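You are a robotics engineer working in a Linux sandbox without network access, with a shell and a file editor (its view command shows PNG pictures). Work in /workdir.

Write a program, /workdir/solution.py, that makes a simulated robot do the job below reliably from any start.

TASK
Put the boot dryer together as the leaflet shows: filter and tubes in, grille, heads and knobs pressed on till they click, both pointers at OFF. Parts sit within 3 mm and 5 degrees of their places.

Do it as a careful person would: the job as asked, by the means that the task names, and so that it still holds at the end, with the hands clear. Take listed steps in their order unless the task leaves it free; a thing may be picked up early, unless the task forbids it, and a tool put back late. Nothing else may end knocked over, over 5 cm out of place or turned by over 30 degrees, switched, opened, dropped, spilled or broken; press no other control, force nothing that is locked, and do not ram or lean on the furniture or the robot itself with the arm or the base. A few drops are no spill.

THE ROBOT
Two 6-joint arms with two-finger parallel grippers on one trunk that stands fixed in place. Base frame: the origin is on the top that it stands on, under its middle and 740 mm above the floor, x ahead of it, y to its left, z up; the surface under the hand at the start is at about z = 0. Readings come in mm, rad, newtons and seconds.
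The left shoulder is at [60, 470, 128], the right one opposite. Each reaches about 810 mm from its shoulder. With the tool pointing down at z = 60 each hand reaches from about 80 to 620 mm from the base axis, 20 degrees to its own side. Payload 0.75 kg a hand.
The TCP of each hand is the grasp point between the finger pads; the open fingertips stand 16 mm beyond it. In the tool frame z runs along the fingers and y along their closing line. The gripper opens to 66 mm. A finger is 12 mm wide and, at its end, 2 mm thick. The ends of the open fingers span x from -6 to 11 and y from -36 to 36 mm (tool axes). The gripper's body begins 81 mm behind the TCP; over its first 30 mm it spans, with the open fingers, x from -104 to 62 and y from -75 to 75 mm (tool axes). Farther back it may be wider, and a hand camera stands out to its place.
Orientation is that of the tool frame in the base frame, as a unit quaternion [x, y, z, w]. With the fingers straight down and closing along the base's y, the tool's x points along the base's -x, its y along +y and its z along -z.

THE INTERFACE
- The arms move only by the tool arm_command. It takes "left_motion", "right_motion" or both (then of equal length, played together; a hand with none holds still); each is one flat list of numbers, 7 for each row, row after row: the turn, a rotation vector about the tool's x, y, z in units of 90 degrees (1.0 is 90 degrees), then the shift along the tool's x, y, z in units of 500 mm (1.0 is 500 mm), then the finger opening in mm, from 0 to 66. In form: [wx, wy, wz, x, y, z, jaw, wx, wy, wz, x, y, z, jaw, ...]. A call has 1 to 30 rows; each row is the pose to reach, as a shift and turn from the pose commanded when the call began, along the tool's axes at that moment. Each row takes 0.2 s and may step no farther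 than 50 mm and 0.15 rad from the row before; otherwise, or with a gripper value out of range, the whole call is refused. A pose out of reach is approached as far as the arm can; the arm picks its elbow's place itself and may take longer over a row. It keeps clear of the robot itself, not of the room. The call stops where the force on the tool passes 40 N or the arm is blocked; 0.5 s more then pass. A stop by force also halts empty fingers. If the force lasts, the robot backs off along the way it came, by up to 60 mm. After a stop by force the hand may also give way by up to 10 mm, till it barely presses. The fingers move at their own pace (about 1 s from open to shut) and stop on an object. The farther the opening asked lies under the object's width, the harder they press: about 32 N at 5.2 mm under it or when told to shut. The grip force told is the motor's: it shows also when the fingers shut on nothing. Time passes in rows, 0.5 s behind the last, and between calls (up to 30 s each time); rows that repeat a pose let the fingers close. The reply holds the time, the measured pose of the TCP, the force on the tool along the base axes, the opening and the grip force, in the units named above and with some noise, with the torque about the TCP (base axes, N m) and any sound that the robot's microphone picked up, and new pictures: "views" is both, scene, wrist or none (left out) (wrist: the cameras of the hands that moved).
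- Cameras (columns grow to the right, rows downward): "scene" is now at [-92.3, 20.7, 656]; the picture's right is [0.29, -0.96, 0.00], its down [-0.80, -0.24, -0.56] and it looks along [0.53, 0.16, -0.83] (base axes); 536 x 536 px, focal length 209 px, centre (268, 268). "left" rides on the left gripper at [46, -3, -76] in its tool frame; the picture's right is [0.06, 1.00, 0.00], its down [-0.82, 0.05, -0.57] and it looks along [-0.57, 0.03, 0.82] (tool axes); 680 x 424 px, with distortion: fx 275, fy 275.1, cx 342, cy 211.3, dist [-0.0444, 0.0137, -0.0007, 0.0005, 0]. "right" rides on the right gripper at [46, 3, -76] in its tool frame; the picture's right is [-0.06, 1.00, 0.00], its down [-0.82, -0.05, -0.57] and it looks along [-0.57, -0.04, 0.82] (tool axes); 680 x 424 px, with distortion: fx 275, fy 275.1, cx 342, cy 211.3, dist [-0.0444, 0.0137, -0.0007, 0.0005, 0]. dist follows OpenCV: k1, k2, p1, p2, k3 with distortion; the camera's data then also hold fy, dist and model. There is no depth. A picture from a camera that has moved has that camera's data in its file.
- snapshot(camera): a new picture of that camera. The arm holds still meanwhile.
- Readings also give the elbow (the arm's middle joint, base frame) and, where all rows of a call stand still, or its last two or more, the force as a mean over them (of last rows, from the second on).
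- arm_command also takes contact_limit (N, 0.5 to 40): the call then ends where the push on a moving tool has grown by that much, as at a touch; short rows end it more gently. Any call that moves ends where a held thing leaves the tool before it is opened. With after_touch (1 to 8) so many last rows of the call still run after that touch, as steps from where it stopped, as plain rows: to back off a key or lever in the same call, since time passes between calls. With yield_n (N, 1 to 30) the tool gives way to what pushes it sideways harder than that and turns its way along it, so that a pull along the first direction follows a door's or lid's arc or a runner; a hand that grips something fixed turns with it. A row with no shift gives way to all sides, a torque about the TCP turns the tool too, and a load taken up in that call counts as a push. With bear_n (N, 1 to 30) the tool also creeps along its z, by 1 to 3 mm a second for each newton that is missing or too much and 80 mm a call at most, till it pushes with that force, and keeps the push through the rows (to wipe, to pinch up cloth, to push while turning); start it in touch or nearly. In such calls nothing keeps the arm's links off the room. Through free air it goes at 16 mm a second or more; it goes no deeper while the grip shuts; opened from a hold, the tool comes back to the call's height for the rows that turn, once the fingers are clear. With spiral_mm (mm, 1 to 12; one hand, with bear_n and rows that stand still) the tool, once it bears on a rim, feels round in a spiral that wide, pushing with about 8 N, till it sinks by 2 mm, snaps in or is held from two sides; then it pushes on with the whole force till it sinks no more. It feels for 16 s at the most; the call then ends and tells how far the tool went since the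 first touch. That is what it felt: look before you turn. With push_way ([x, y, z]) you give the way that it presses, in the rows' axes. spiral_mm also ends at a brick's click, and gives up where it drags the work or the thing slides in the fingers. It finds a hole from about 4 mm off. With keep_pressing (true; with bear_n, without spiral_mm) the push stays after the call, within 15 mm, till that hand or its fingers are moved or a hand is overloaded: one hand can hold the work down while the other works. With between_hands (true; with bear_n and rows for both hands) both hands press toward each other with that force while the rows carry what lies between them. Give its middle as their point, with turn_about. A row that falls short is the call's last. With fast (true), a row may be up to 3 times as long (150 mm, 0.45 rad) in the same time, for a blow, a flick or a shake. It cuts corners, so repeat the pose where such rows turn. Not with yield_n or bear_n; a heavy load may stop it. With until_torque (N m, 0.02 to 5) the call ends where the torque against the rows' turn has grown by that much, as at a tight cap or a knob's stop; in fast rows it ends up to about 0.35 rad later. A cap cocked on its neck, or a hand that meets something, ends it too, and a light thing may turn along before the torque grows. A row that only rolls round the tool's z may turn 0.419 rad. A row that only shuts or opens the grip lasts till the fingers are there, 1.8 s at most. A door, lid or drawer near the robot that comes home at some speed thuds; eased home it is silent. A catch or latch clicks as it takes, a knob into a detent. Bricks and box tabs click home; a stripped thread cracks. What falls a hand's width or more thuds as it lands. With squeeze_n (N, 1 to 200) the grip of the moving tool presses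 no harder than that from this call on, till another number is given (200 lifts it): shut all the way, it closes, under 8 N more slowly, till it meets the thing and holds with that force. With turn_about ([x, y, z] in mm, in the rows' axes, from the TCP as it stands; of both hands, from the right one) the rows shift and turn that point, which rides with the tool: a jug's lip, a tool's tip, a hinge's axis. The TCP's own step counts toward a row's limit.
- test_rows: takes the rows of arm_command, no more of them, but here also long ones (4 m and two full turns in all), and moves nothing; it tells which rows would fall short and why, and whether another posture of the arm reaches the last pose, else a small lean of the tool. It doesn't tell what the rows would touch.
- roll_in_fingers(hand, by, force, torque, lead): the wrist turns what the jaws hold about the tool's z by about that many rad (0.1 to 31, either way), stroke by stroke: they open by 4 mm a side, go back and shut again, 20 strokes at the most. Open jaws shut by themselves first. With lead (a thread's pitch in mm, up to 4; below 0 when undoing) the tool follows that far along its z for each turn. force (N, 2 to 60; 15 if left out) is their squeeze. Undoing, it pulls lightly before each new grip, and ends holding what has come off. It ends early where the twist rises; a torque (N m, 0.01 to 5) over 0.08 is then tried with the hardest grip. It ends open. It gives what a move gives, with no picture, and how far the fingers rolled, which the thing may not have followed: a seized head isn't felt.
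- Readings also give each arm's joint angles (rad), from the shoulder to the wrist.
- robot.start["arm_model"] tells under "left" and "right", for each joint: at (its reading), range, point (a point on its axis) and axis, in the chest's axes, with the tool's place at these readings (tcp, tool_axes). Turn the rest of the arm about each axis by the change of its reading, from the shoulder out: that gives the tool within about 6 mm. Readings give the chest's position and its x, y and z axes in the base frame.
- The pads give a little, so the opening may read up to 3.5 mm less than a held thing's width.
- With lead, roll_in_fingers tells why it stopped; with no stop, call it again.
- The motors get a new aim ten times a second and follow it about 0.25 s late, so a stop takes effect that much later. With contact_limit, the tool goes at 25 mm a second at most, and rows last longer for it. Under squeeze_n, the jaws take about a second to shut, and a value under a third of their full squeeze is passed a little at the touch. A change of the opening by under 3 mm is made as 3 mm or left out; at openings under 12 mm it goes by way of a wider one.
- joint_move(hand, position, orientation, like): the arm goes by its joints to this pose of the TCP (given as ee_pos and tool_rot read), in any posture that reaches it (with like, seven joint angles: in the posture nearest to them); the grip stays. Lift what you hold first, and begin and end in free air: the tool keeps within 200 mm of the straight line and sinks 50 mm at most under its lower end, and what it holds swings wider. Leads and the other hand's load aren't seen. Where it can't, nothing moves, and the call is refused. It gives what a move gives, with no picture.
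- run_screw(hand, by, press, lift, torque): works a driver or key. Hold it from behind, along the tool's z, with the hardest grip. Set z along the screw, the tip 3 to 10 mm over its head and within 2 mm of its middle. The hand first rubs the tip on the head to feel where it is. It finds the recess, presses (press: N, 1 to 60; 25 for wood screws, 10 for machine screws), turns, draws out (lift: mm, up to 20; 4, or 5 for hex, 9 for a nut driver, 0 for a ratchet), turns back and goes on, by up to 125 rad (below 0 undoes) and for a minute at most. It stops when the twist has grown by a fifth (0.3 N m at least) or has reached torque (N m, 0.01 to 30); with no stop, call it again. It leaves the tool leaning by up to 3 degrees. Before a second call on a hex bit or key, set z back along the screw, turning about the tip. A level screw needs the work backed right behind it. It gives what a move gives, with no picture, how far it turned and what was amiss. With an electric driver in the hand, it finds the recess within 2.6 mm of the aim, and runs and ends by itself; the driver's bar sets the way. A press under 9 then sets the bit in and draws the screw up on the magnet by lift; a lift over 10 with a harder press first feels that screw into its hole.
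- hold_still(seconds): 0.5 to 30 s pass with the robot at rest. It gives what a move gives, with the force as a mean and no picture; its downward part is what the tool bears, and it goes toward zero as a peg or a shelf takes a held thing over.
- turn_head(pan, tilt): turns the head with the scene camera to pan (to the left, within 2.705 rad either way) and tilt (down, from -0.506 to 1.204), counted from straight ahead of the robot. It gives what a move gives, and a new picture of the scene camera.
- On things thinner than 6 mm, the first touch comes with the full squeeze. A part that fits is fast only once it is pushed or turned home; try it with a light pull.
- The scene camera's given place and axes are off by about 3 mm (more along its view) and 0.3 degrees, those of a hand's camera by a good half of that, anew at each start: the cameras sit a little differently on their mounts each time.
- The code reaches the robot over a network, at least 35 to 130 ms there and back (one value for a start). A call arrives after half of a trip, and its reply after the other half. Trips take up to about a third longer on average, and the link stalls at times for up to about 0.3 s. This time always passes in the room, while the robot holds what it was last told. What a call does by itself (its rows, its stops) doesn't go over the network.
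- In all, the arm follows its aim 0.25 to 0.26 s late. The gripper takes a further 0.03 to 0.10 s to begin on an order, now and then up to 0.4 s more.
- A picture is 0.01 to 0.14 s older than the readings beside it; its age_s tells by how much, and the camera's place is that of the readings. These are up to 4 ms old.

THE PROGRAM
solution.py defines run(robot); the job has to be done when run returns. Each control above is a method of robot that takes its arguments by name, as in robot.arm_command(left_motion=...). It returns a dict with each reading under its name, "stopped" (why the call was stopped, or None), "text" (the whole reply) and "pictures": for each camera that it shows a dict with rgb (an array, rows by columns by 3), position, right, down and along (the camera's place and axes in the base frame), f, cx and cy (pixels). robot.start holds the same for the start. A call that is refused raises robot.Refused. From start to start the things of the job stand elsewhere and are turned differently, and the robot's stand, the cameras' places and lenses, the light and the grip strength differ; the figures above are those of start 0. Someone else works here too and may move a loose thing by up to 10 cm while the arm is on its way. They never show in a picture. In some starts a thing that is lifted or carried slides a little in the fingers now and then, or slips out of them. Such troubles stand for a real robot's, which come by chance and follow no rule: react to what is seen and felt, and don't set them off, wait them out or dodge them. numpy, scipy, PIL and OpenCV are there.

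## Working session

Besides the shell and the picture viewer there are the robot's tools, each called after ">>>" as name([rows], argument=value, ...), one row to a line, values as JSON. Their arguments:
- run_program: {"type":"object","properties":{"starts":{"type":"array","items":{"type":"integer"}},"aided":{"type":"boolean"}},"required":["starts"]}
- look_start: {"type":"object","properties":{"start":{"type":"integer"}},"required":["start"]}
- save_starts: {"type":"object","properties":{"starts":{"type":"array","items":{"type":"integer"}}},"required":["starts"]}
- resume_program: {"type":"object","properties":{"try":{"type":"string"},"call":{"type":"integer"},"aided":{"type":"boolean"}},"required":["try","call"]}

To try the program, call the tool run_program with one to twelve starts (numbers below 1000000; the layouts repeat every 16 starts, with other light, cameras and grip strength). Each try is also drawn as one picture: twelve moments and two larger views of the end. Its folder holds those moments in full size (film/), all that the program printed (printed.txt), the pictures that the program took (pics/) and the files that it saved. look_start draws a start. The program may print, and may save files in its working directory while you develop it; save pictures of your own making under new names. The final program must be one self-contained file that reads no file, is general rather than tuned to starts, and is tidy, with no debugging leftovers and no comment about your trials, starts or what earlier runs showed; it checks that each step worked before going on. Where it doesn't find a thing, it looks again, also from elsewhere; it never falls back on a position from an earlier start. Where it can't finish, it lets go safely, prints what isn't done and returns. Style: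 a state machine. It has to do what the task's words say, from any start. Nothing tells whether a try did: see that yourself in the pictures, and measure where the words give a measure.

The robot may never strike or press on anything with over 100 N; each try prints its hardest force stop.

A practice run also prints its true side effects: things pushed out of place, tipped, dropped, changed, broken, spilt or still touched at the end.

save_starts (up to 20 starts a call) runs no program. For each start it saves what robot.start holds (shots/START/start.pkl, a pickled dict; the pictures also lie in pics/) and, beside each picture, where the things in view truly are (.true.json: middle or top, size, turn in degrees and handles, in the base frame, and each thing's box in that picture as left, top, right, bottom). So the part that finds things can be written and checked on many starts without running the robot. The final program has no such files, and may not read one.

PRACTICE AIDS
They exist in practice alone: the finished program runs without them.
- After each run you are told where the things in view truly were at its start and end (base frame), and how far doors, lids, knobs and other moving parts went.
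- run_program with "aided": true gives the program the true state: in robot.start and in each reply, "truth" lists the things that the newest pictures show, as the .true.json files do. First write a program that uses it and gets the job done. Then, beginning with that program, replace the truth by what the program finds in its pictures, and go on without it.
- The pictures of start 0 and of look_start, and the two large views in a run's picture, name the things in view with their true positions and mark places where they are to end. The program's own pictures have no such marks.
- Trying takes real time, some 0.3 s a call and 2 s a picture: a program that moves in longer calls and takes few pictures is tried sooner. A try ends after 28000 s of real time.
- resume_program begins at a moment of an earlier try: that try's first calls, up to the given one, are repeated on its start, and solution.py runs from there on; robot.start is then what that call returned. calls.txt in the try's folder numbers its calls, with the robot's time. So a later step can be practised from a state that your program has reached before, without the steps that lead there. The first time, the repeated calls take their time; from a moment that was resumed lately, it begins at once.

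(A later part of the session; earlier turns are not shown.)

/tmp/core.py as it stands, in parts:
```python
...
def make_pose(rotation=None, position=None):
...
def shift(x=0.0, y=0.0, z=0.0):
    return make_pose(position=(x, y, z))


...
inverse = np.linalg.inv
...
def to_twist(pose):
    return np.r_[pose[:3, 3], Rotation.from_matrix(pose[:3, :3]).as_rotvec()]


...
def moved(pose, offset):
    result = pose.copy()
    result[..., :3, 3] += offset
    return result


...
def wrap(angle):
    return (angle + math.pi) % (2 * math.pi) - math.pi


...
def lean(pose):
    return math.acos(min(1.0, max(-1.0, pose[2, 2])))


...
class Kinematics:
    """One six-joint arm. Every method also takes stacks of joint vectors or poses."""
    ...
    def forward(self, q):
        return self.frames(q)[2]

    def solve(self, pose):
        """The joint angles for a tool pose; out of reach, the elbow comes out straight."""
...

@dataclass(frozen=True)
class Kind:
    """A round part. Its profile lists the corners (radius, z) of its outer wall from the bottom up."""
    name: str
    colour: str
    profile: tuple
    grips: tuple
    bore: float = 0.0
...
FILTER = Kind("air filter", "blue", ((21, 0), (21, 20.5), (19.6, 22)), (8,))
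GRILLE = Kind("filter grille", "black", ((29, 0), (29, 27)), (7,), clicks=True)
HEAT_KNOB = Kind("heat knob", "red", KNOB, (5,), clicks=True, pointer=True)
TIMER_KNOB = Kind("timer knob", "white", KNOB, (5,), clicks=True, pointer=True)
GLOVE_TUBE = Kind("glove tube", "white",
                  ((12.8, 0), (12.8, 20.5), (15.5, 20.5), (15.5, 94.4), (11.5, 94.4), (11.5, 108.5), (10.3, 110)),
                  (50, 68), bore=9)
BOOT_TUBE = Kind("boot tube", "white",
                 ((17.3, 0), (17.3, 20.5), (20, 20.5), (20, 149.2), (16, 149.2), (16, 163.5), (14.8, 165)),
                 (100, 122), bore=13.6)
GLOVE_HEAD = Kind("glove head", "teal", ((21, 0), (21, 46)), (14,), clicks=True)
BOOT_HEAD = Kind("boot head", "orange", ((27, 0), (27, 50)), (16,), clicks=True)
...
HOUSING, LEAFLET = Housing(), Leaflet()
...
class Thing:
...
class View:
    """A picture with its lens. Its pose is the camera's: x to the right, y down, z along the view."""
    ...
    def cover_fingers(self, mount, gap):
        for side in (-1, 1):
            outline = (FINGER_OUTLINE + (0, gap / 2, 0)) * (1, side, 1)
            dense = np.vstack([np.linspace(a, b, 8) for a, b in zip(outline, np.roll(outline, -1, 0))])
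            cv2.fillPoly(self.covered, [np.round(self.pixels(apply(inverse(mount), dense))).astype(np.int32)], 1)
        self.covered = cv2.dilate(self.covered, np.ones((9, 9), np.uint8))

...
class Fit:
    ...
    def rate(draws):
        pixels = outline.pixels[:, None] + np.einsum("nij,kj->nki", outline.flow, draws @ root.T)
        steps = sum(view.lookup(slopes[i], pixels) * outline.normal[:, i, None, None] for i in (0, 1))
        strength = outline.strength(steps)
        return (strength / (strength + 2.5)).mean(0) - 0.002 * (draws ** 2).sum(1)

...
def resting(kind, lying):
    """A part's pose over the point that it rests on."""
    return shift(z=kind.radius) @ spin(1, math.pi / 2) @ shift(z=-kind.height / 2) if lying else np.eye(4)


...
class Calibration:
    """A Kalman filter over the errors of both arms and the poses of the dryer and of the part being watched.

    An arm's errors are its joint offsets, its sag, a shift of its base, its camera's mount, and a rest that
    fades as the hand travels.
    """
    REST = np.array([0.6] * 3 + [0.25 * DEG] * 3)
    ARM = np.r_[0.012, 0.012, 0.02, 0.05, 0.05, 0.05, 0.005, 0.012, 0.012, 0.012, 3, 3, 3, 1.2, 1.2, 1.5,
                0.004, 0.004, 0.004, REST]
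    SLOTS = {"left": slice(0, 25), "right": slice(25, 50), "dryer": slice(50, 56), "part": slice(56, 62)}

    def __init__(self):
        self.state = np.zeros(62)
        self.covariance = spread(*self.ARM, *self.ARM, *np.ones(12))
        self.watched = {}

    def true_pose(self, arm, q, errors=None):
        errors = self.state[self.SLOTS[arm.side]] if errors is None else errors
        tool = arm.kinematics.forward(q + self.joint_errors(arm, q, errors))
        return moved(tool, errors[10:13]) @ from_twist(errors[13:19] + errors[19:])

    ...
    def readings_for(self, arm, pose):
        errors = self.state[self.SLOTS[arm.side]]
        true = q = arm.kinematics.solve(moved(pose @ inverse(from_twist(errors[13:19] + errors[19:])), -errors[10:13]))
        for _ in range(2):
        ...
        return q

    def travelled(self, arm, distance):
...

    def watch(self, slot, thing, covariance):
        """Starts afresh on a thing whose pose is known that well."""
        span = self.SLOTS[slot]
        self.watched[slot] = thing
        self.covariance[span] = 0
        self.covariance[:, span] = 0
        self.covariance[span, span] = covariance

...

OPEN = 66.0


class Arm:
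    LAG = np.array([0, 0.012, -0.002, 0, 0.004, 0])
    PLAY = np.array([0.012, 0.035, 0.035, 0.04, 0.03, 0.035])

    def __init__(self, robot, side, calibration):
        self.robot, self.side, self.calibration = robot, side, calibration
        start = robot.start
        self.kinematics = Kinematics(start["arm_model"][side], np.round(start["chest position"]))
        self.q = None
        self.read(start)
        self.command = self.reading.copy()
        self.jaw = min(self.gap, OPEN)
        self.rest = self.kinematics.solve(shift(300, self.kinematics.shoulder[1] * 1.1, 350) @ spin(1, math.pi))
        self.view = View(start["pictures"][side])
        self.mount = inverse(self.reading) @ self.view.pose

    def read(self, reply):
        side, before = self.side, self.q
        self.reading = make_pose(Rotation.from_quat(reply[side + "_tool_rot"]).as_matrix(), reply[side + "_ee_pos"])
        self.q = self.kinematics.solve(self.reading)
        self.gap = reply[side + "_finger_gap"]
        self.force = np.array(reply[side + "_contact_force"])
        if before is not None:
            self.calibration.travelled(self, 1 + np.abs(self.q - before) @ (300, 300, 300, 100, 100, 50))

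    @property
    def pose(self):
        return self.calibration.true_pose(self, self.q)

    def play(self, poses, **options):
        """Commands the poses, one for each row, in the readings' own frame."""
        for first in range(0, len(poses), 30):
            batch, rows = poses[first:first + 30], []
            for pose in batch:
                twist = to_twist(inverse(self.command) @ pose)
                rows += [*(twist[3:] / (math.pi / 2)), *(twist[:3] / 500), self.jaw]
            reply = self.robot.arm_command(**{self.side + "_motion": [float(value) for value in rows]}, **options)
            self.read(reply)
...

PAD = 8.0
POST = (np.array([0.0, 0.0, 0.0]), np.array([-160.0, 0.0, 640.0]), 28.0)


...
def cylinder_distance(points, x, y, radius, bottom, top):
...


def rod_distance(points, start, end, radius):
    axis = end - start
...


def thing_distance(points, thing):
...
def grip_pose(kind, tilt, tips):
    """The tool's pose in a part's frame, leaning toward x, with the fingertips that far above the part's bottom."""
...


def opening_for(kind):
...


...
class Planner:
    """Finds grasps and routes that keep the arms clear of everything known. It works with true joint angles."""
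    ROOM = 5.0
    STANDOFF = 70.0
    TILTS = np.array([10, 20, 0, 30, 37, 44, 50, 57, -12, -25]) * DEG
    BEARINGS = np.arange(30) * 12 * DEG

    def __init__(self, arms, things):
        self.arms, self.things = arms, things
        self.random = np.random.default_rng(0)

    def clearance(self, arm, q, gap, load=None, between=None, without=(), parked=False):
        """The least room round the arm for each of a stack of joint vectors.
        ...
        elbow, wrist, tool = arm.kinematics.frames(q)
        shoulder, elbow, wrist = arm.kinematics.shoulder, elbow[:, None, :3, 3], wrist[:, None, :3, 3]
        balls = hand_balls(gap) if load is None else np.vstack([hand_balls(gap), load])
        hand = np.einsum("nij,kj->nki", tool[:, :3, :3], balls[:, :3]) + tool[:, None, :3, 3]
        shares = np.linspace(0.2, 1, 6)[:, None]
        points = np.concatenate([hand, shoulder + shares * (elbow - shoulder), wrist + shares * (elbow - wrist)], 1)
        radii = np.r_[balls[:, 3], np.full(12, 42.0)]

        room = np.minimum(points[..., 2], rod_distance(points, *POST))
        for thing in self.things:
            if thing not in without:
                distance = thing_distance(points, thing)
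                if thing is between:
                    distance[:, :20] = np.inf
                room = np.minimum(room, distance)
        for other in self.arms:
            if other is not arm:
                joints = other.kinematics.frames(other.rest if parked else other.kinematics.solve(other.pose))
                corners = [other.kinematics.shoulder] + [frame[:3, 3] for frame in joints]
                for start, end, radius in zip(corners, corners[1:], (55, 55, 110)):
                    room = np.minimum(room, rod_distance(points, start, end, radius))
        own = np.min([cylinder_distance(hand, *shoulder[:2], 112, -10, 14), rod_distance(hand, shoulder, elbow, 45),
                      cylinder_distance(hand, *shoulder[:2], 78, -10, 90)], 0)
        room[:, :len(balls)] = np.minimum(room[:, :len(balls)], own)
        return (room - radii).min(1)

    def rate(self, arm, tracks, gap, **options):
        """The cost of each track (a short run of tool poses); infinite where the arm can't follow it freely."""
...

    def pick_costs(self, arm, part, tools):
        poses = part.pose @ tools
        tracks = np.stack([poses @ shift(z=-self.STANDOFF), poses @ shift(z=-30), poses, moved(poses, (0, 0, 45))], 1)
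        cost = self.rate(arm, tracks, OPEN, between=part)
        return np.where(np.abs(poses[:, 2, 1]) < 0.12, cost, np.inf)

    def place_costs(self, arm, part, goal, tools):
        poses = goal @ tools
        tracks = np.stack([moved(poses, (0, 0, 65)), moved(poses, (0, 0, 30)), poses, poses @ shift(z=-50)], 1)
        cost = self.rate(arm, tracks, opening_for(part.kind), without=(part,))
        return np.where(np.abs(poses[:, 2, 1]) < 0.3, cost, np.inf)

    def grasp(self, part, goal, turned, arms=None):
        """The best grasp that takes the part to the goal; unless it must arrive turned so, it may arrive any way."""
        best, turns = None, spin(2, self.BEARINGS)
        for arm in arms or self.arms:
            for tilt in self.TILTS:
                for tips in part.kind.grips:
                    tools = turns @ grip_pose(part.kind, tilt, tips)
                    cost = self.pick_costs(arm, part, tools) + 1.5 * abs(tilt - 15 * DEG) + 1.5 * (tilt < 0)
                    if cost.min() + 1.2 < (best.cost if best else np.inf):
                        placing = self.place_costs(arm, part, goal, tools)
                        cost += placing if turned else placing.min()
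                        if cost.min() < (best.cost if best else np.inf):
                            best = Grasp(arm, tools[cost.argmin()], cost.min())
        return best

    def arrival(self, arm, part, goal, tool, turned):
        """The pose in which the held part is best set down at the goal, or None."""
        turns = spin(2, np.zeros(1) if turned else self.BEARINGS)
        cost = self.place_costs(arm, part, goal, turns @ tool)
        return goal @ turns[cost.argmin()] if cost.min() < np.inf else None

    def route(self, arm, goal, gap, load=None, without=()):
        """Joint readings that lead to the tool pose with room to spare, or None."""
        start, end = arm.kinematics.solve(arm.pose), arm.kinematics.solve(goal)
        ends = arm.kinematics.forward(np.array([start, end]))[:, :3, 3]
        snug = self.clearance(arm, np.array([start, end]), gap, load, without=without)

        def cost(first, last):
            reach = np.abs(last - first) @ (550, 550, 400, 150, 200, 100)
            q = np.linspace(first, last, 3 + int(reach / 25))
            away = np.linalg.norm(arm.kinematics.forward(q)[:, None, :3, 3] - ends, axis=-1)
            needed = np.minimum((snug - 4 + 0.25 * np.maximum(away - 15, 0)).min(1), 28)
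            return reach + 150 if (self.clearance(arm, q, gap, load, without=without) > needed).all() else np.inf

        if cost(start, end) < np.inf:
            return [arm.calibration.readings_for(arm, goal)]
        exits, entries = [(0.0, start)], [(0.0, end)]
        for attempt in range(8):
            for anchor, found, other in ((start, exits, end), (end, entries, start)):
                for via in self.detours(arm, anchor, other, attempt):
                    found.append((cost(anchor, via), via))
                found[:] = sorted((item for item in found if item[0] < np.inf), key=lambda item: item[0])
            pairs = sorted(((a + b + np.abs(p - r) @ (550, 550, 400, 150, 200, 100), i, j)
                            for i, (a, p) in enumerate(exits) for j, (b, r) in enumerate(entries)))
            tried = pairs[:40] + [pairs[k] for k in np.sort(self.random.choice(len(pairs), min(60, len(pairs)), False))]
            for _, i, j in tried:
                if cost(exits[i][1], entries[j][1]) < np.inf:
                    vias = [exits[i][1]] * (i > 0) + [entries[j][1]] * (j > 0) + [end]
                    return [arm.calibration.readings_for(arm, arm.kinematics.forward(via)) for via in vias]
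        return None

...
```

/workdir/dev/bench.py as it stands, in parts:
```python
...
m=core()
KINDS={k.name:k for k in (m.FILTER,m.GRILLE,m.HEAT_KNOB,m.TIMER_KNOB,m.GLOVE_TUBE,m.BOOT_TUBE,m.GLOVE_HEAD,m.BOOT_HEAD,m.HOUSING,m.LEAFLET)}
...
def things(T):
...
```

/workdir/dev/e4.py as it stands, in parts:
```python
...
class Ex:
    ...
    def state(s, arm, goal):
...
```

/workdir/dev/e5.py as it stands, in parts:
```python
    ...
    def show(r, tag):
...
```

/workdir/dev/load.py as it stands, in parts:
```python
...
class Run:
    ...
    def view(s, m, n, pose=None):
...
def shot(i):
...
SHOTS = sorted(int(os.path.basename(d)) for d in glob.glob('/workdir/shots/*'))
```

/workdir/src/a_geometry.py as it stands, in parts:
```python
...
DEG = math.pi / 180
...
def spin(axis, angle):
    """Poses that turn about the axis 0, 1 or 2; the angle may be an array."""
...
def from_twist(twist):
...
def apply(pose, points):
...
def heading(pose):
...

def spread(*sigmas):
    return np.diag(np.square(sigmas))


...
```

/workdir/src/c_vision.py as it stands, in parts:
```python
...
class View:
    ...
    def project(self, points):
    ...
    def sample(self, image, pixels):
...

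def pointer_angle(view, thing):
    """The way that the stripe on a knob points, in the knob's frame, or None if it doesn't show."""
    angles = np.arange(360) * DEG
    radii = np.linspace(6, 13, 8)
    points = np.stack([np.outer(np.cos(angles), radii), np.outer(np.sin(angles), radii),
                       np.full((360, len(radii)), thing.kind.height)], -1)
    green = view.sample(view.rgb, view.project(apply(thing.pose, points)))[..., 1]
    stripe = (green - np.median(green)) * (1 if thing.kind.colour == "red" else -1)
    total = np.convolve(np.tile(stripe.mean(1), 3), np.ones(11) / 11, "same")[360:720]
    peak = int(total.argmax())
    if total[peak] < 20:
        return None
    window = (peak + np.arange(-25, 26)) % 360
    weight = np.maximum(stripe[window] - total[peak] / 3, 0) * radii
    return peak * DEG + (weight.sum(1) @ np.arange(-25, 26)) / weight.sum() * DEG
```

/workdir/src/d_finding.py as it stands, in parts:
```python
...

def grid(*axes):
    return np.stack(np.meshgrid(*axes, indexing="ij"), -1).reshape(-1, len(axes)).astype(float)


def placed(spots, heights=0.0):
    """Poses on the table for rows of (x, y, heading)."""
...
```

View /tmp/m.png

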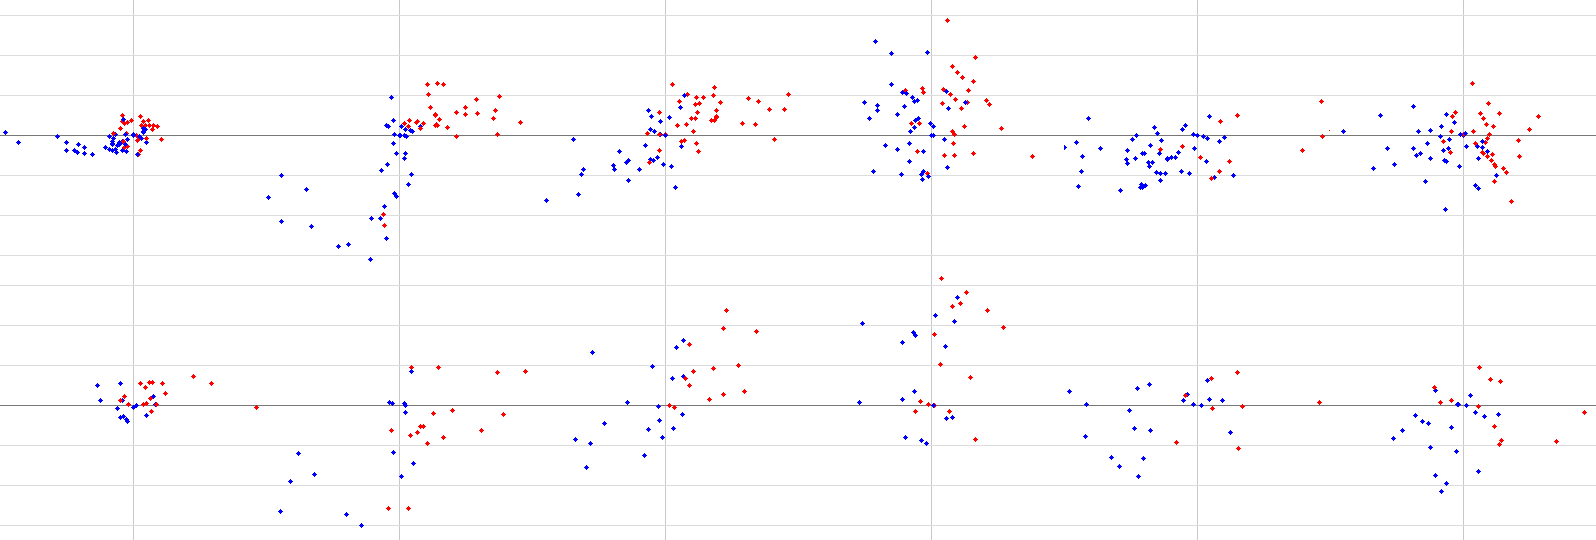

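```bash
cd /workdir && python3 - <<'EOF'
# ---- vision: pointer by line fit
s=open('src/c_vision.py').read()
a=s.index('def pointer_angle')
s=s[:a]+'''def pointer_angle(view, knob):
    """The way that the stripe on a knob points, in the knob's frame, or None if it doesn't show."""
    def green(angles, along, across):
        points = np.c_[grid(along, across), np.full(len(along) * len(across), knob.kind.height + 0.4)]
        pixels = view.project(apply(knob.pose, points @ spin(2, -angles)[:, :3, :3]))
        return view.sample(view.rgb, pixels)[..., 1] * (1 if knob.kind.colour == "red" else -1)

    angles, along, across = np.arange(0, 360, 2) * DEG, np.linspace(5.5, 13, 12), np.linspace(-3.5, 3.5, 29)
    rays = green(angles, along, [-1, 0, 1]).mean(1)
    plain, angle = np.median(rays), angles[rays.argmax()]
    if rays.max() - plain < 20:
        return None
    stripe = green(np.array([angle]), along, across).reshape(len(along), -1) - plain
    weight = np.maximum(stripe - 0.4 * stripe.max(1, keepdims=True), 1e-6)
    return angle + math.atan(np.polyfit(along, weight @ across / weight.sum(1), 1)[0])


'''
open('src/c_vision.py','w').write(s)
s=open('src/d_finding.py').read()
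g='''def grid(*axes):
    return np.stack(np.meshgrid(*axes, indexing="ij"), -1).reshape(-1, len(axes)).astype(float)


'''
s=s.replace(g,''); open('src/d_finding.py','w').write(s)
s=open('src/a_geometry.py').read()
s=s.replace('def spread(',g+'def spread('); open('src/a_geometry.py','w').write(s)
EOF
cat > /tmp/ptr.py <<'EOF'
import sys; sys.path.insert(0,'/workdir/dev')
from bench import *
r=Run('007_start12')
for n,name,pose,cov,vp,bl,f in r.fits:
    if 'knob' in name and f and f['matched']>.45:
        v=r.view(m,n,vp); t=m.Thing(KINDS[name],pose@m.from_twist(f['twist'])); a=m.pointer_angle(v,t)
        tr=[o for o in r.log[n][2].get('truth',[]) if o['name']==name]
        print(n,name,'dist %.0f'%np.linalg.norm(vp[:3,3]-t.pose[:3,3]),'yaw %.1f'%(m.heading(t.pose@m.spin(2,a-np.pi/2))/m.DEG),tr and (tr[0]['yaw'],tr[0]['tilt']))
EOF
python3 /tmp/ptr.py
```

```text
66 heat knob dist 174 yaw -79.4 (-79.0, 0)
68 heat knob dist 174 yaw -79.4 (-79.0, 0)
70 heat knob dist 137 yaw -79.4 (-79.0, 0)
76 heat knob dist 104 yaw -80.9 (-79.0, 2)
78 heat knob dist 104 yaw -92.4 (-91.0, 2)
81 heat knob dist 104 yaw -92.0 (-91.0, 1)
87 heat knob dist 101 yaw -90.9 (-90.0, 0)
91 heat knob dist 156 yaw -91.0 (-90.0, 0)
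95 timer knob dist 182 yaw -8.5 (-8.0, 0)
97 timer knob dist 178 yaw -8.5 (-8.0, 0)
99 timer knob dist 138 yaw -8.3 (-8.0, 0)
105 timer knob dist 106 yaw -7.5 (-8.0, 1)
107 timer knob dist 106 yaw -95.8 (-96.0, 2)
110 timer knob dist 106 yaw -96.3 (-97.0, 2)
116 timer knob dist 105 yaw -95.5 (-96.0, 0)
120 timer knob dist 153 yaw -95.5 (-96.0, 0)
```

```bash
cd /workdir && python3 - <<'EOF'
s=open('src/e_arm.py').read()
s=s.replace("0.012, 0.012, 0.012, 3, 3, 3, 1.2","0.012, 0.012, 0.012, 5, 5, 3, 1.2")
s=s.replace('''    def watch(self, slot, thing, covariance):
        """Starts afresh on a thing whose pose is known that well."""
        span = self.SLOTS[slot]
        self.watched[slot] = thing
        self.covariance[span] = 0
''','''    def forget(self, arm):
        self.reset(arm.side, spread(*self.ARM))

    def watch(self, slot, thing, covariance):
        """Starts afresh on a thing whose pose is known that well."""
        self.watched[slot] = thing
        self.reset(slot, covariance)

    def reset(self, slot, covariance):
        span = self.SLOTS[slot]
        self.state[span] = 0
        self.covariance[span] = 0
''')
a=s.index('OPEN = 66.0')
s=s[:a]+'''OPEN = 66.0


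class Hindered(Exception):
    """The work can't go on as planned."""


class Slipped(Hindered):
    """The held part has left the fingers."""


class Arm:
    """One arm. Its soft joints trail the command by their sag and by their friction, which both are allowed for."""
    SAG = np.array([0, 0.008, 0, 0, 0.004, 0])
    FRICTION = np.array([0.0025, 0.008, 0.005, 0.001, 0.002, 0.002])
    STIFFNESS = np.array([270, 270, 270, 90, 90, 90]) * 1000.0

    def __init__(self, robot, side, calibration):
        self.robot, self.side, self.calibration = robot, side, calibration
        start = robot.start
        self.kinematics = Kinematics(start["arm_model"][side], np.round(start["chest position"]))
        self.q = None
        self.read(start)
        self.command = self.reading.copy()
        self.drag = np.zeros(6)
        self.jaw = min(self.gap, OPEN)
        self.clicked = self.calibrated = False
        self.rest = self.kinematics.solve(shift(300, self.kinematics.shoulder[1] * 1.1, 350) @ spin(1, math.pi))
        self.view = View(start["pictures"][side])
        self.mount = inverse(self.reading) @ self.view.pose

    def read(self, reply):
        side, before = self.side, self.q
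        self.reading = make_pose(Rotation.from_quat(reply[side + "_tool_rot"]).as_matrix(), reply[side + "_ee_pos"])
        self.q = self.kinematics.solve(self.reading)
        self.gap = reply[side + "_finger_gap"]
        self.force = np.array(reply[side + "_contact_force"])
        if before is not None:
            self.calibration.travelled(self, 1 + np.abs(self.q - before) @ (300, 300, 300, 100, 100, 50))

    @property
    def pose(self):
        return self.calibration.true_pose(self, self.q)

    @property
    def trail(self):
        return self.kinematics.solve(self.command) - self.q

    @property
    def parked(self):
        return np.abs(self.q - self.rest).max() < 0.2

    def play(self, poses, **options):
        """Commands the poses, one for each row, in the readings' own frame."""
        for first in range(0, len(poses), 30):
            batch, rows = poses[first:first + 30], []
            for pose in batch:
                twist = to_twist(inverse(self.command) @ pose)
                rows += [*(twist[3:] / (math.pi / 2)), *(twist[:3] / 500), self.jaw]
            reply = self.robot.arm_command(**{self.side + "_motion": [float(value) for value in rows]}, **options)
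            self.read(reply)
            self.clicked |= any("snap" in line for line in reply["text"].splitlines() if line.startswith("heard"))
            for change in np.diff(self.kinematics.solve(np.array([self.command, *batch])), axis=0):
                self.drag = np.clip(self.drag + change, -self.FRICTION, self.FRICTION)
            self.command = self.reading.copy() if "now the measured one" in reply["text"] else batch[-1]
            if reply["stopped"] and "left the tool" in reply["stopped"]:
                raise Slipped("the part slipped out of the fingers")
            if reply["stopped"] and not options.get("bear_n"):
                raise Hindered(f"the {self.side} arm was stopped: {reply['stopped']}")

    def glide(self, goal, step=20.0, rest=1):
        """Takes the command along a straight line."""
        twist = to_twist(inverse(self.command) @ goal)
        count = max(1, math.ceil(max(np.linalg.norm(twist[:3]) / step, np.linalg.norm(twist[3:]) / 0.1)))
        self.play([self.command @ from_twist(twist * (row + 1) / count) for row in range(count)] + [goal] * rest)

    def travel(self, route):
        """Runs through joint readings on straight lines in joint space, easing in and out at each."""
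        poses, start = [], self.kinematics.solve(self.command)
        for goal in route:
            goal, count = goal - self.SAG + self.FRICTION * np.sign(goal - start), 1
            while True:
                share = np.linspace(0, 1, count + 1)
                share -= 0.6 * np.sin(2 * math.pi * share) / (2 * math.pi)
                leg = self.kinematics.forward(start + share[:, None] * (goal - start))
                steps = inverse(leg[:-1]) @ leg[1:]
                if (np.linalg.norm(steps[:, :3, 3], axis=1).max() < 40 and np.abs(goal - start).max() / count < 0.12
                        and Rotation.from_matrix(steps[:, :3, :3]).magnitude().max() < 0.14):
                    break
                count += 1
            poses += [*leg[1:], leg[-1]]
            start = goal
        self.play(poses)

    def move(self, pose, step=20.0):
        """Moves through free air to a true pose."""
        goal = self.calibration.readings_for(self, pose)
        way = goal - self.q
        turnover = (self.FRICTION * np.sign(way) - self.drag) * np.minimum(np.abs(way) / 0.005, 1)
        self.glide(self.kinematics.forward(goal + self.trail + turnover), step)

    def settle(self, pose, point, across, tries=5):
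        """Moves to a true pose and corrects till a point of the tool's frame is that near its place, sideways."""
        for _ in range(tries):
            self.move(pose)
            miss = apply(self.pose, point) - apply(pose, point)
            if np.hypot(*miss[:2]) < across and abs(miss[2]) < 1.5:
                break

    def push(self, pose, trail, force):
        """Aims at a true pose with the trail of free air, and leans on the joints so that the pads press straight down."""
        goal = self.calibration.readings_for(self, pose)
        heights = (self.kinematics.forward(goal + 1e-4 * np.eye(7, 6, -1)) @ (0, 0, PAD, 1))[:, 2]
        torque = -force * (heights[1:] - heights[0]) / 1e-4
        self.glide(self.kinematics.forward(goal + trail + torque / self.STIFFNESS), step=6)

    def relax(self):
        """Takes the command back to where the arm is, so that it presses on nothing."""
        self.glide(self.kinematics.forward(self.q - self.SAG), step=8)
        self.drag[:] = 0

    def set_jaw(self, opening):
        self.jaw = opening
        self.play([self.command])

    def look(self):
        self.view = view = View(self.robot.snapshot(camera=self.side)["pictures"][self.side])
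        self.reading = view.pose @ inverse(self.mount)
        self.q = self.kinematics.solve(self.reading)
        view.pose = self.pose @ self.mount
        view.cover_fingers(self.mount, self.gap)
        return view


'''
s=s.replace("OPEN = 66.0\n","OPEN = 66.0\nPAD = 8.0\n")
open('src/e_arm.py','w').write(s)

s=open('src/f_plan.py').read()
s=s.replace("PAD = 8.0\nPOST = (np.array([0.0, 0.0, 0.0]), np.array([-160.0, 0.0, 640.0]), 28.0)","POST = (np.array([0.0, 0.0, 0.0]), np.array([-160.0, 0.0, 640.0]), 28.0)\nPOST_FOOT = (0, 0, 50, -10, 12)")
s=s.replace('''@dataclass
class Grasp:
    """An arm and its tool's pose in the frame of the part to be picked up."""
    arm: object
    tool: np.ndarray
    cost: float
''','''@dataclass
class Grasp:
    """An arm and its tool's pose in the frame of the part to be picked up, or a stack of such poses."""
    arm: Arm
    tool: np.ndarray
    cost: float
''')
s=s.replace("TILTS = np.array([10, 20, 0, 30, 37, 44, 50, 57, -12, -25]) * DEG","TILTS = np.array([10, 20, 0, 30, 37, 44, 50, 57, -12, 65, -25, 75, 90, -40, -55, -70, -90]) * DEG")
s=s.replace('''        self.arms, self.things = arms, things
''','''        self.arms, self.things = arms, things
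        self.floor = 0.0
''')
s=s.replace("room = np.minimum(points[..., 2], rod_distance(points, *POST))","room = np.min([points[..., 2], rod_distance(points, *POST), cylinder_distance(points, *POST_FOOT)], 0)")
s=s.replace('''                      cylinder_distance(hand, *shoulder[:2], 78, -10, 90)], 0)''','''                      cylinder_distance(hand, *shoulder[:2], 78, -10, 90), hand[..., 2] - self.floor], 0)''')
a=s.index('    def pick_costs('); b=s.index('    def route(')
s=s[:a]+'''    def pick_costs(self, arm, part, tools):
        poses = part.pose @ tools
        tracks = np.stack([poses @ shift(z=-self.STANDOFF), poses @ shift(z=-30), poses, moved(poses, (0, 0, 45))], 1)
        level, cost = np.abs(poses[:, 2, 1]) < 0.12, np.full(len(tools), np.inf)
        cost[level] = self.rate(arm, tracks[level], OPEN, between=part)
        return cost

    def place_costs(self, arm, part, goal, tools):
        poses = goal @ tools
        tracks = np.stack([moved(poses, (0, 0, 65)), moved(poses, (0, 0, 30)), poses, poses @ shift(z=-50)], 1)
        level, cost = np.abs(poses[:, 2, 1]) < 0.2, np.full(len(tools), np.inf)
        cost[level] = self.rate(arm, tracks[level], opening_for(part.kind), without=(part,))
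        return cost

    def holds(self, kind):
        """The ways to hold a kind of part, each from all sides."""
        return [Grasp(arm, spin(2, self.BEARINGS) @ grip_pose(kind, tilt, tips), 1.5 * abs(tilt - 15 * DEG) + 1.5 * (tilt < 0))
                for tilt in self.TILTS for arm in self.arms for tips in kind.grips]

    def misturn(self, part):
        """What it costs for a part to arrive turned by each of the bearings."""
        return np.abs(wrap(self.BEARINGS)) * 4 + 3 * (self.BEARINGS > 0) if part.aimed else 0 * self.BEARINGS

    def grasp(self, part, goal, holds=None):
        """The best grasp that takes the part to the goal, or None."""
        best = Grasp(None, None, np.inf)
        for hold in self.holds(part.kind) if holds is None else holds:
            cost = hold.cost + (self.pick_costs(hold.arm, part, hold.tool) if hold.cost + 2.4 < best.cost else np.inf)
            if np.min(cost) + 1.2 < best.cost:
                placing = self.place_costs(hold.arm, part, goal, hold.tool)
                cost += [(np.roll(placing, -side) + self.misturn(part)).min() for side in range(len(placing))]
                if cost.min() < best.cost:
                    best = Grasp(hold.arm, hold.tool[cost.argmin()], cost.min())
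        return best if best.arm else None

    def arrival(self, arm, part, goal, tool):
        """The turn about its axis with which the held part is best set down at the goal, or None."""
        turns = spin(2, self.BEARINGS)
        cost = self.place_costs(arm, part, goal, turns @ tool) + self.misturn(part)
        return turns[cost.argmin()] if cost.min() < np.inf else None

    def rests(self, part):
        """Poses at free spots of the table where the part may be put aside, standing ones first."""
        spots = grid(np.arange(130, 460, 30), np.arange(-330, 340, 30), [20])
        room = np.min([thing_distance(spots, thing) for thing in self.things if thing is not part]
                      + [rod_distance(spots, *POST)]
                      + [cylinder_distance(spots, *arm.kinematics.shoulder[:2], 140, 0, 90) for arm in self.arms], 0)
        worth, chosen = np.minimum(room, 130) - 0.1 * np.linalg.norm(spots - part.pose[:3, 3], axis=1), []
        for index in np.argsort(-worth):
            if room[index] > part.kind.radius + 35 and all(np.linalg.norm(spots[index] - spots[i]) > 85 for i in chosen):
                chosen.append(index)
        standing = [shift(*spots[index, :2]) for index in chosen[:8]]
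        return standing + [shift(*spots[index, :2]) @ spin(2, angle) @ resting(part.kind, True)
                           for index in chosen[:4] if room[index] > part.kind.height / 2 + 30
                           for angle in np.arange(8) * math.pi / 4]

    def relay(self, part, goal=None):
        """A grasp and a rest on the table for the part, best one from which it can go on to the goal; or None."""
        holds, start = self.holds(part.kind), part.pose
        takes = [hold for hold in holds if self.pick_costs(hold.arm, part, hold.tool).min() < np.inf]
        gives = [hold for hold in holds
                 if goal is not None and self.place_costs(hold.arm, part, goal, hold.tool).min() < np.inf]
        better = None
        for rest in self.rests(part):
            grasp = self.grasp(part, rest, takes)
            if grasp:
                part.pose = rest
                onward = goal is None or self.grasp(part, goal, gives)
                part.pose = start
                if onward:
                    return grasp, rest
                if not better and lean(rest) < lean(start) - 1:
                    better = grasp, rest
        return better

'''+s[b:]
open('src/f_plan.py','w').write(s)
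EOF
cat > dev/plantest.py <<'EOF'
from bench import *
from core import *
import time
from multiprocessing import Pool
def world(i):
    st,T=shot(i); cal=Calibration()
    class Rb: start=st
    arms=[Arm(Rb,s,cal) for s in ('left','right')]
    for a in arms: a.q=a.rest.copy()
    seen={}
    for j in SHOTS:
        if j%16==i%16:
            for f in glob.glob(f'/workdir/shots/{j}/pics/*.true.json'):
                J=json.load(open(f))
                for o in (J if isinstance(J,list) else J.get('things',J)):
                    if o['name'] in KINDS and abs(o['centre'][1])<560 and o['centre'][0]<800 and not(o['name']=='leaflet' and np.linalg.norm(np.array(o['centre'][:2])-T[0]['centre'][:2])>330): seen[o['name'],round(o['centre'][0]/8),round(o['centre'][1]/8)]=o
    W=[]
    for t in things(seen.values()):
        if any(w.kind is t.kind and np.linalg.norm(w.pose[:3,3]-t.pose[:3,3])<20 for w in W): continue
        W.append(t)
    for t in W:
        if t.o['tilt']>45: t.pose=shift(*t.o['centre'][:2])@spin(2,(t.o['yaw']+FLIP*180)*DEG)@resting(t.kind,True)
        if getattr(t.kind,'pointer',0): t.aimed=True
    d=[t for t in W if t.kind is HOUSING][0]
    if not any(t.kind is LEAFLET for t in W): W.append(Thing(LEAFLET,d.pose@shift(y=125)))
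    return arms,W,d
FLIP=int(os.environ.get('FLIP',0))
def one(i):
    arms,W,d=world(i); P=Planner(arms,W); done=[]; line='%2d n=%d'%(i,len(W)); t0=time.time()
    S=[(FILTER,[(0,-38,66)]),(GRILLE,[(0,-38,66)]),(HEAT_KNOB,[(-68,-48,66)]),(TIMER_KNOB,[(68,-48,66)]),(GLOVE_TUBE,[(-124,3,66),(124,3,66)]),(BOOT_TUBE,[(-60,43,66),(60,43,66)]),(GLOVE_HEAD,[(-124,3,160.4),(124,3,160.4)]),(BOOT_HEAD,[(-60,43,215.2),(60,43,215.2)])]
    for k,seats in S:
        for it in range(6):
            if not seats: break
            O=[(P.grasp(p,d.pose@shift(*s)),p,s) for p in W if p.kind is k and p not in done for s in seats]
            if not O: line+=' absent'; break
            G=[o for o in O if o[0]]
            if G:
                g,p,s=min(G,key=lambda o:o[0].cost); turn=P.arrival(g.arm,p,d.pose@shift(*s),g.tool); p.pose=d.pose@shift(*s); done.append(p); seats.remove(s)
                line+=' %s%d/%.0f'%(g.arm.side[0],round(180-lean(g.tool)/DEG),g.cost)+('t%.0f'%(heading(turn)/DEG) if p.aimed and abs(heading(turn))>.01 else '')
            else:
                for _,p,s in O:
                    r=P.relay(p,d.pose@shift(*s))
                    if r: p.pose=r[1]; line+=' [relay %s %s%d %s%s]'%(k.name,r[0].arm.side[0],round(180-lean(r[0].tool)/DEG),r[1][:2,3].round(),'L'*int(lean(r[1])>1)); break
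                else:
                    line+=' [NONE %s]'%k.name; break
    return line+' t=%.0f'%(time.time()-t0)
if __name__=='__main__':
    with Pool(2) as p:
        for l in p.imap(one,[int(a) for a in sys.argv[1:]] or range(16)): print(l,flush=True)
EOF
cd dev && OMP_NUM_THREADS=1 python3 plantest.py; python3 -c "
from load import *
for o in shot(8)[1]:
    if o.get('tilt',0)>45: print(o)"
```

```text
 0 n=14 l20/7 l20/6 l20/7 r10/7 l10/3 l50/4 l30/3 l57/5 l10/4 r10/4 l37/4 l65/8 t=6
 1 n=14 l20/7 l10/6 l10/7 l10/7 l10/3 l20/3 l10/3 l20/3 r10/4 l10/4 l20/4 l20/4 t=4
 2 n=14 l20/7 l10/6 l20/7 l20/7 l20/3 l44/4 l20/3 l50/4 l10/4 r20/4 l30/4 l57/7 t=5
 3 n=14 l10/7 l10/6 l10/7 r10/7 l20/3 l37/4 l20/3 l37/4 l20/4 r20/4 l30/4 l50/6 t=5
 4 n=14 l20/7 r20/6 l30/7 r10/7 l10/3 l50/4 l20/3 l65/5 l10/4 r20/4 l37/4 r44/5 t=5
 5 n=14 l20/7 r20/6 r30/8 l30/15t60 l10/3 l44/4 l10/3 l44/4 l10/4 r10/4 l20/3 r44/5 t=5
 6 n=14 l20/7 l20/5 l10/7 r10/7 l10/3 l44/4 l20/3 l50/4 l20/4 r20/4 l30/4 l57/7 t=5
 7 n=14 l10/8 l10/6 l20/7 l10/7 l10/3 l20/3 l10/3 l10/3 l10/4 r30/4 l10/3 l20/4 t=4
 8 n=14 l20/7 l10/6 l10/7 r10/7 l20/3 [relay glove tube l90 [105. -30.]L] r75/7 l10/3 l90/10 r20/4 l37/5 l10/4 l30/4 t=5
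 9 n=14 r20/7 l20/5 l10/7 r20/7 l10/3 l44/4 l30/3 l50/4 l10/4 r10/4 r37/4 l37/4 t=5
10 n=14 l10/7 l10/6 l10/7 r10/7 l10/3 l30/3 l10/3 l20/3 l20/4 r20/4 l10/3 l30/4 t=4
11 n=14 l10/7 l10/6 l30/8 r10/7 l10/3 l37/4 l30/3 l44/4 l10/4 r20/4 l37/4 r50/5 t=5
12 n=14 l20/7 l20/6 l20/7 r20/7 l10/3 l37/7 l10/3 l30/3 l10/4 r20/4 l20/4 l37/6 t=5
13 n=14 l20/7 r20/5 r25/10 r10/7 l10/3 l57/8 l30/3 l57/5 l10/4 r10/4 l37/4 [relay boot head l10 [280. 300.]] l65/8 t=6
14 n=14 l20/7 l10/6 l10/7 r20/7 l10/3 l30/3 l10/3 l30/3 l10/4 r30/4 l20/4 l30/4 t=5
15 n=14 l20/8 l10/6 l10/7 r10/7 l10/3 l44/4 l20/3 l44/5 r10/4 l10/4 l30/4 r50/5 t=5
{'name': 'boot tube', 'centre': [258.0, 341.0, 20.0], 'size': [40.0, 40.0, 165.0], 'yaw': -145.0, 'tilt': 90, 'foot_top_z': [-8.0, 47.0], 'box': [148, 245, 208, 276]}
{'name': 'glove tube', 'centre': [324.0, 438.0, 16.0], 'size': [31.0, 31.0, 110.0], 'yaw': -67.0, 'tilt': 90, 'foot_top_z': [0.0, 31.0], 'box': [151, 222, 162, 255]}
```

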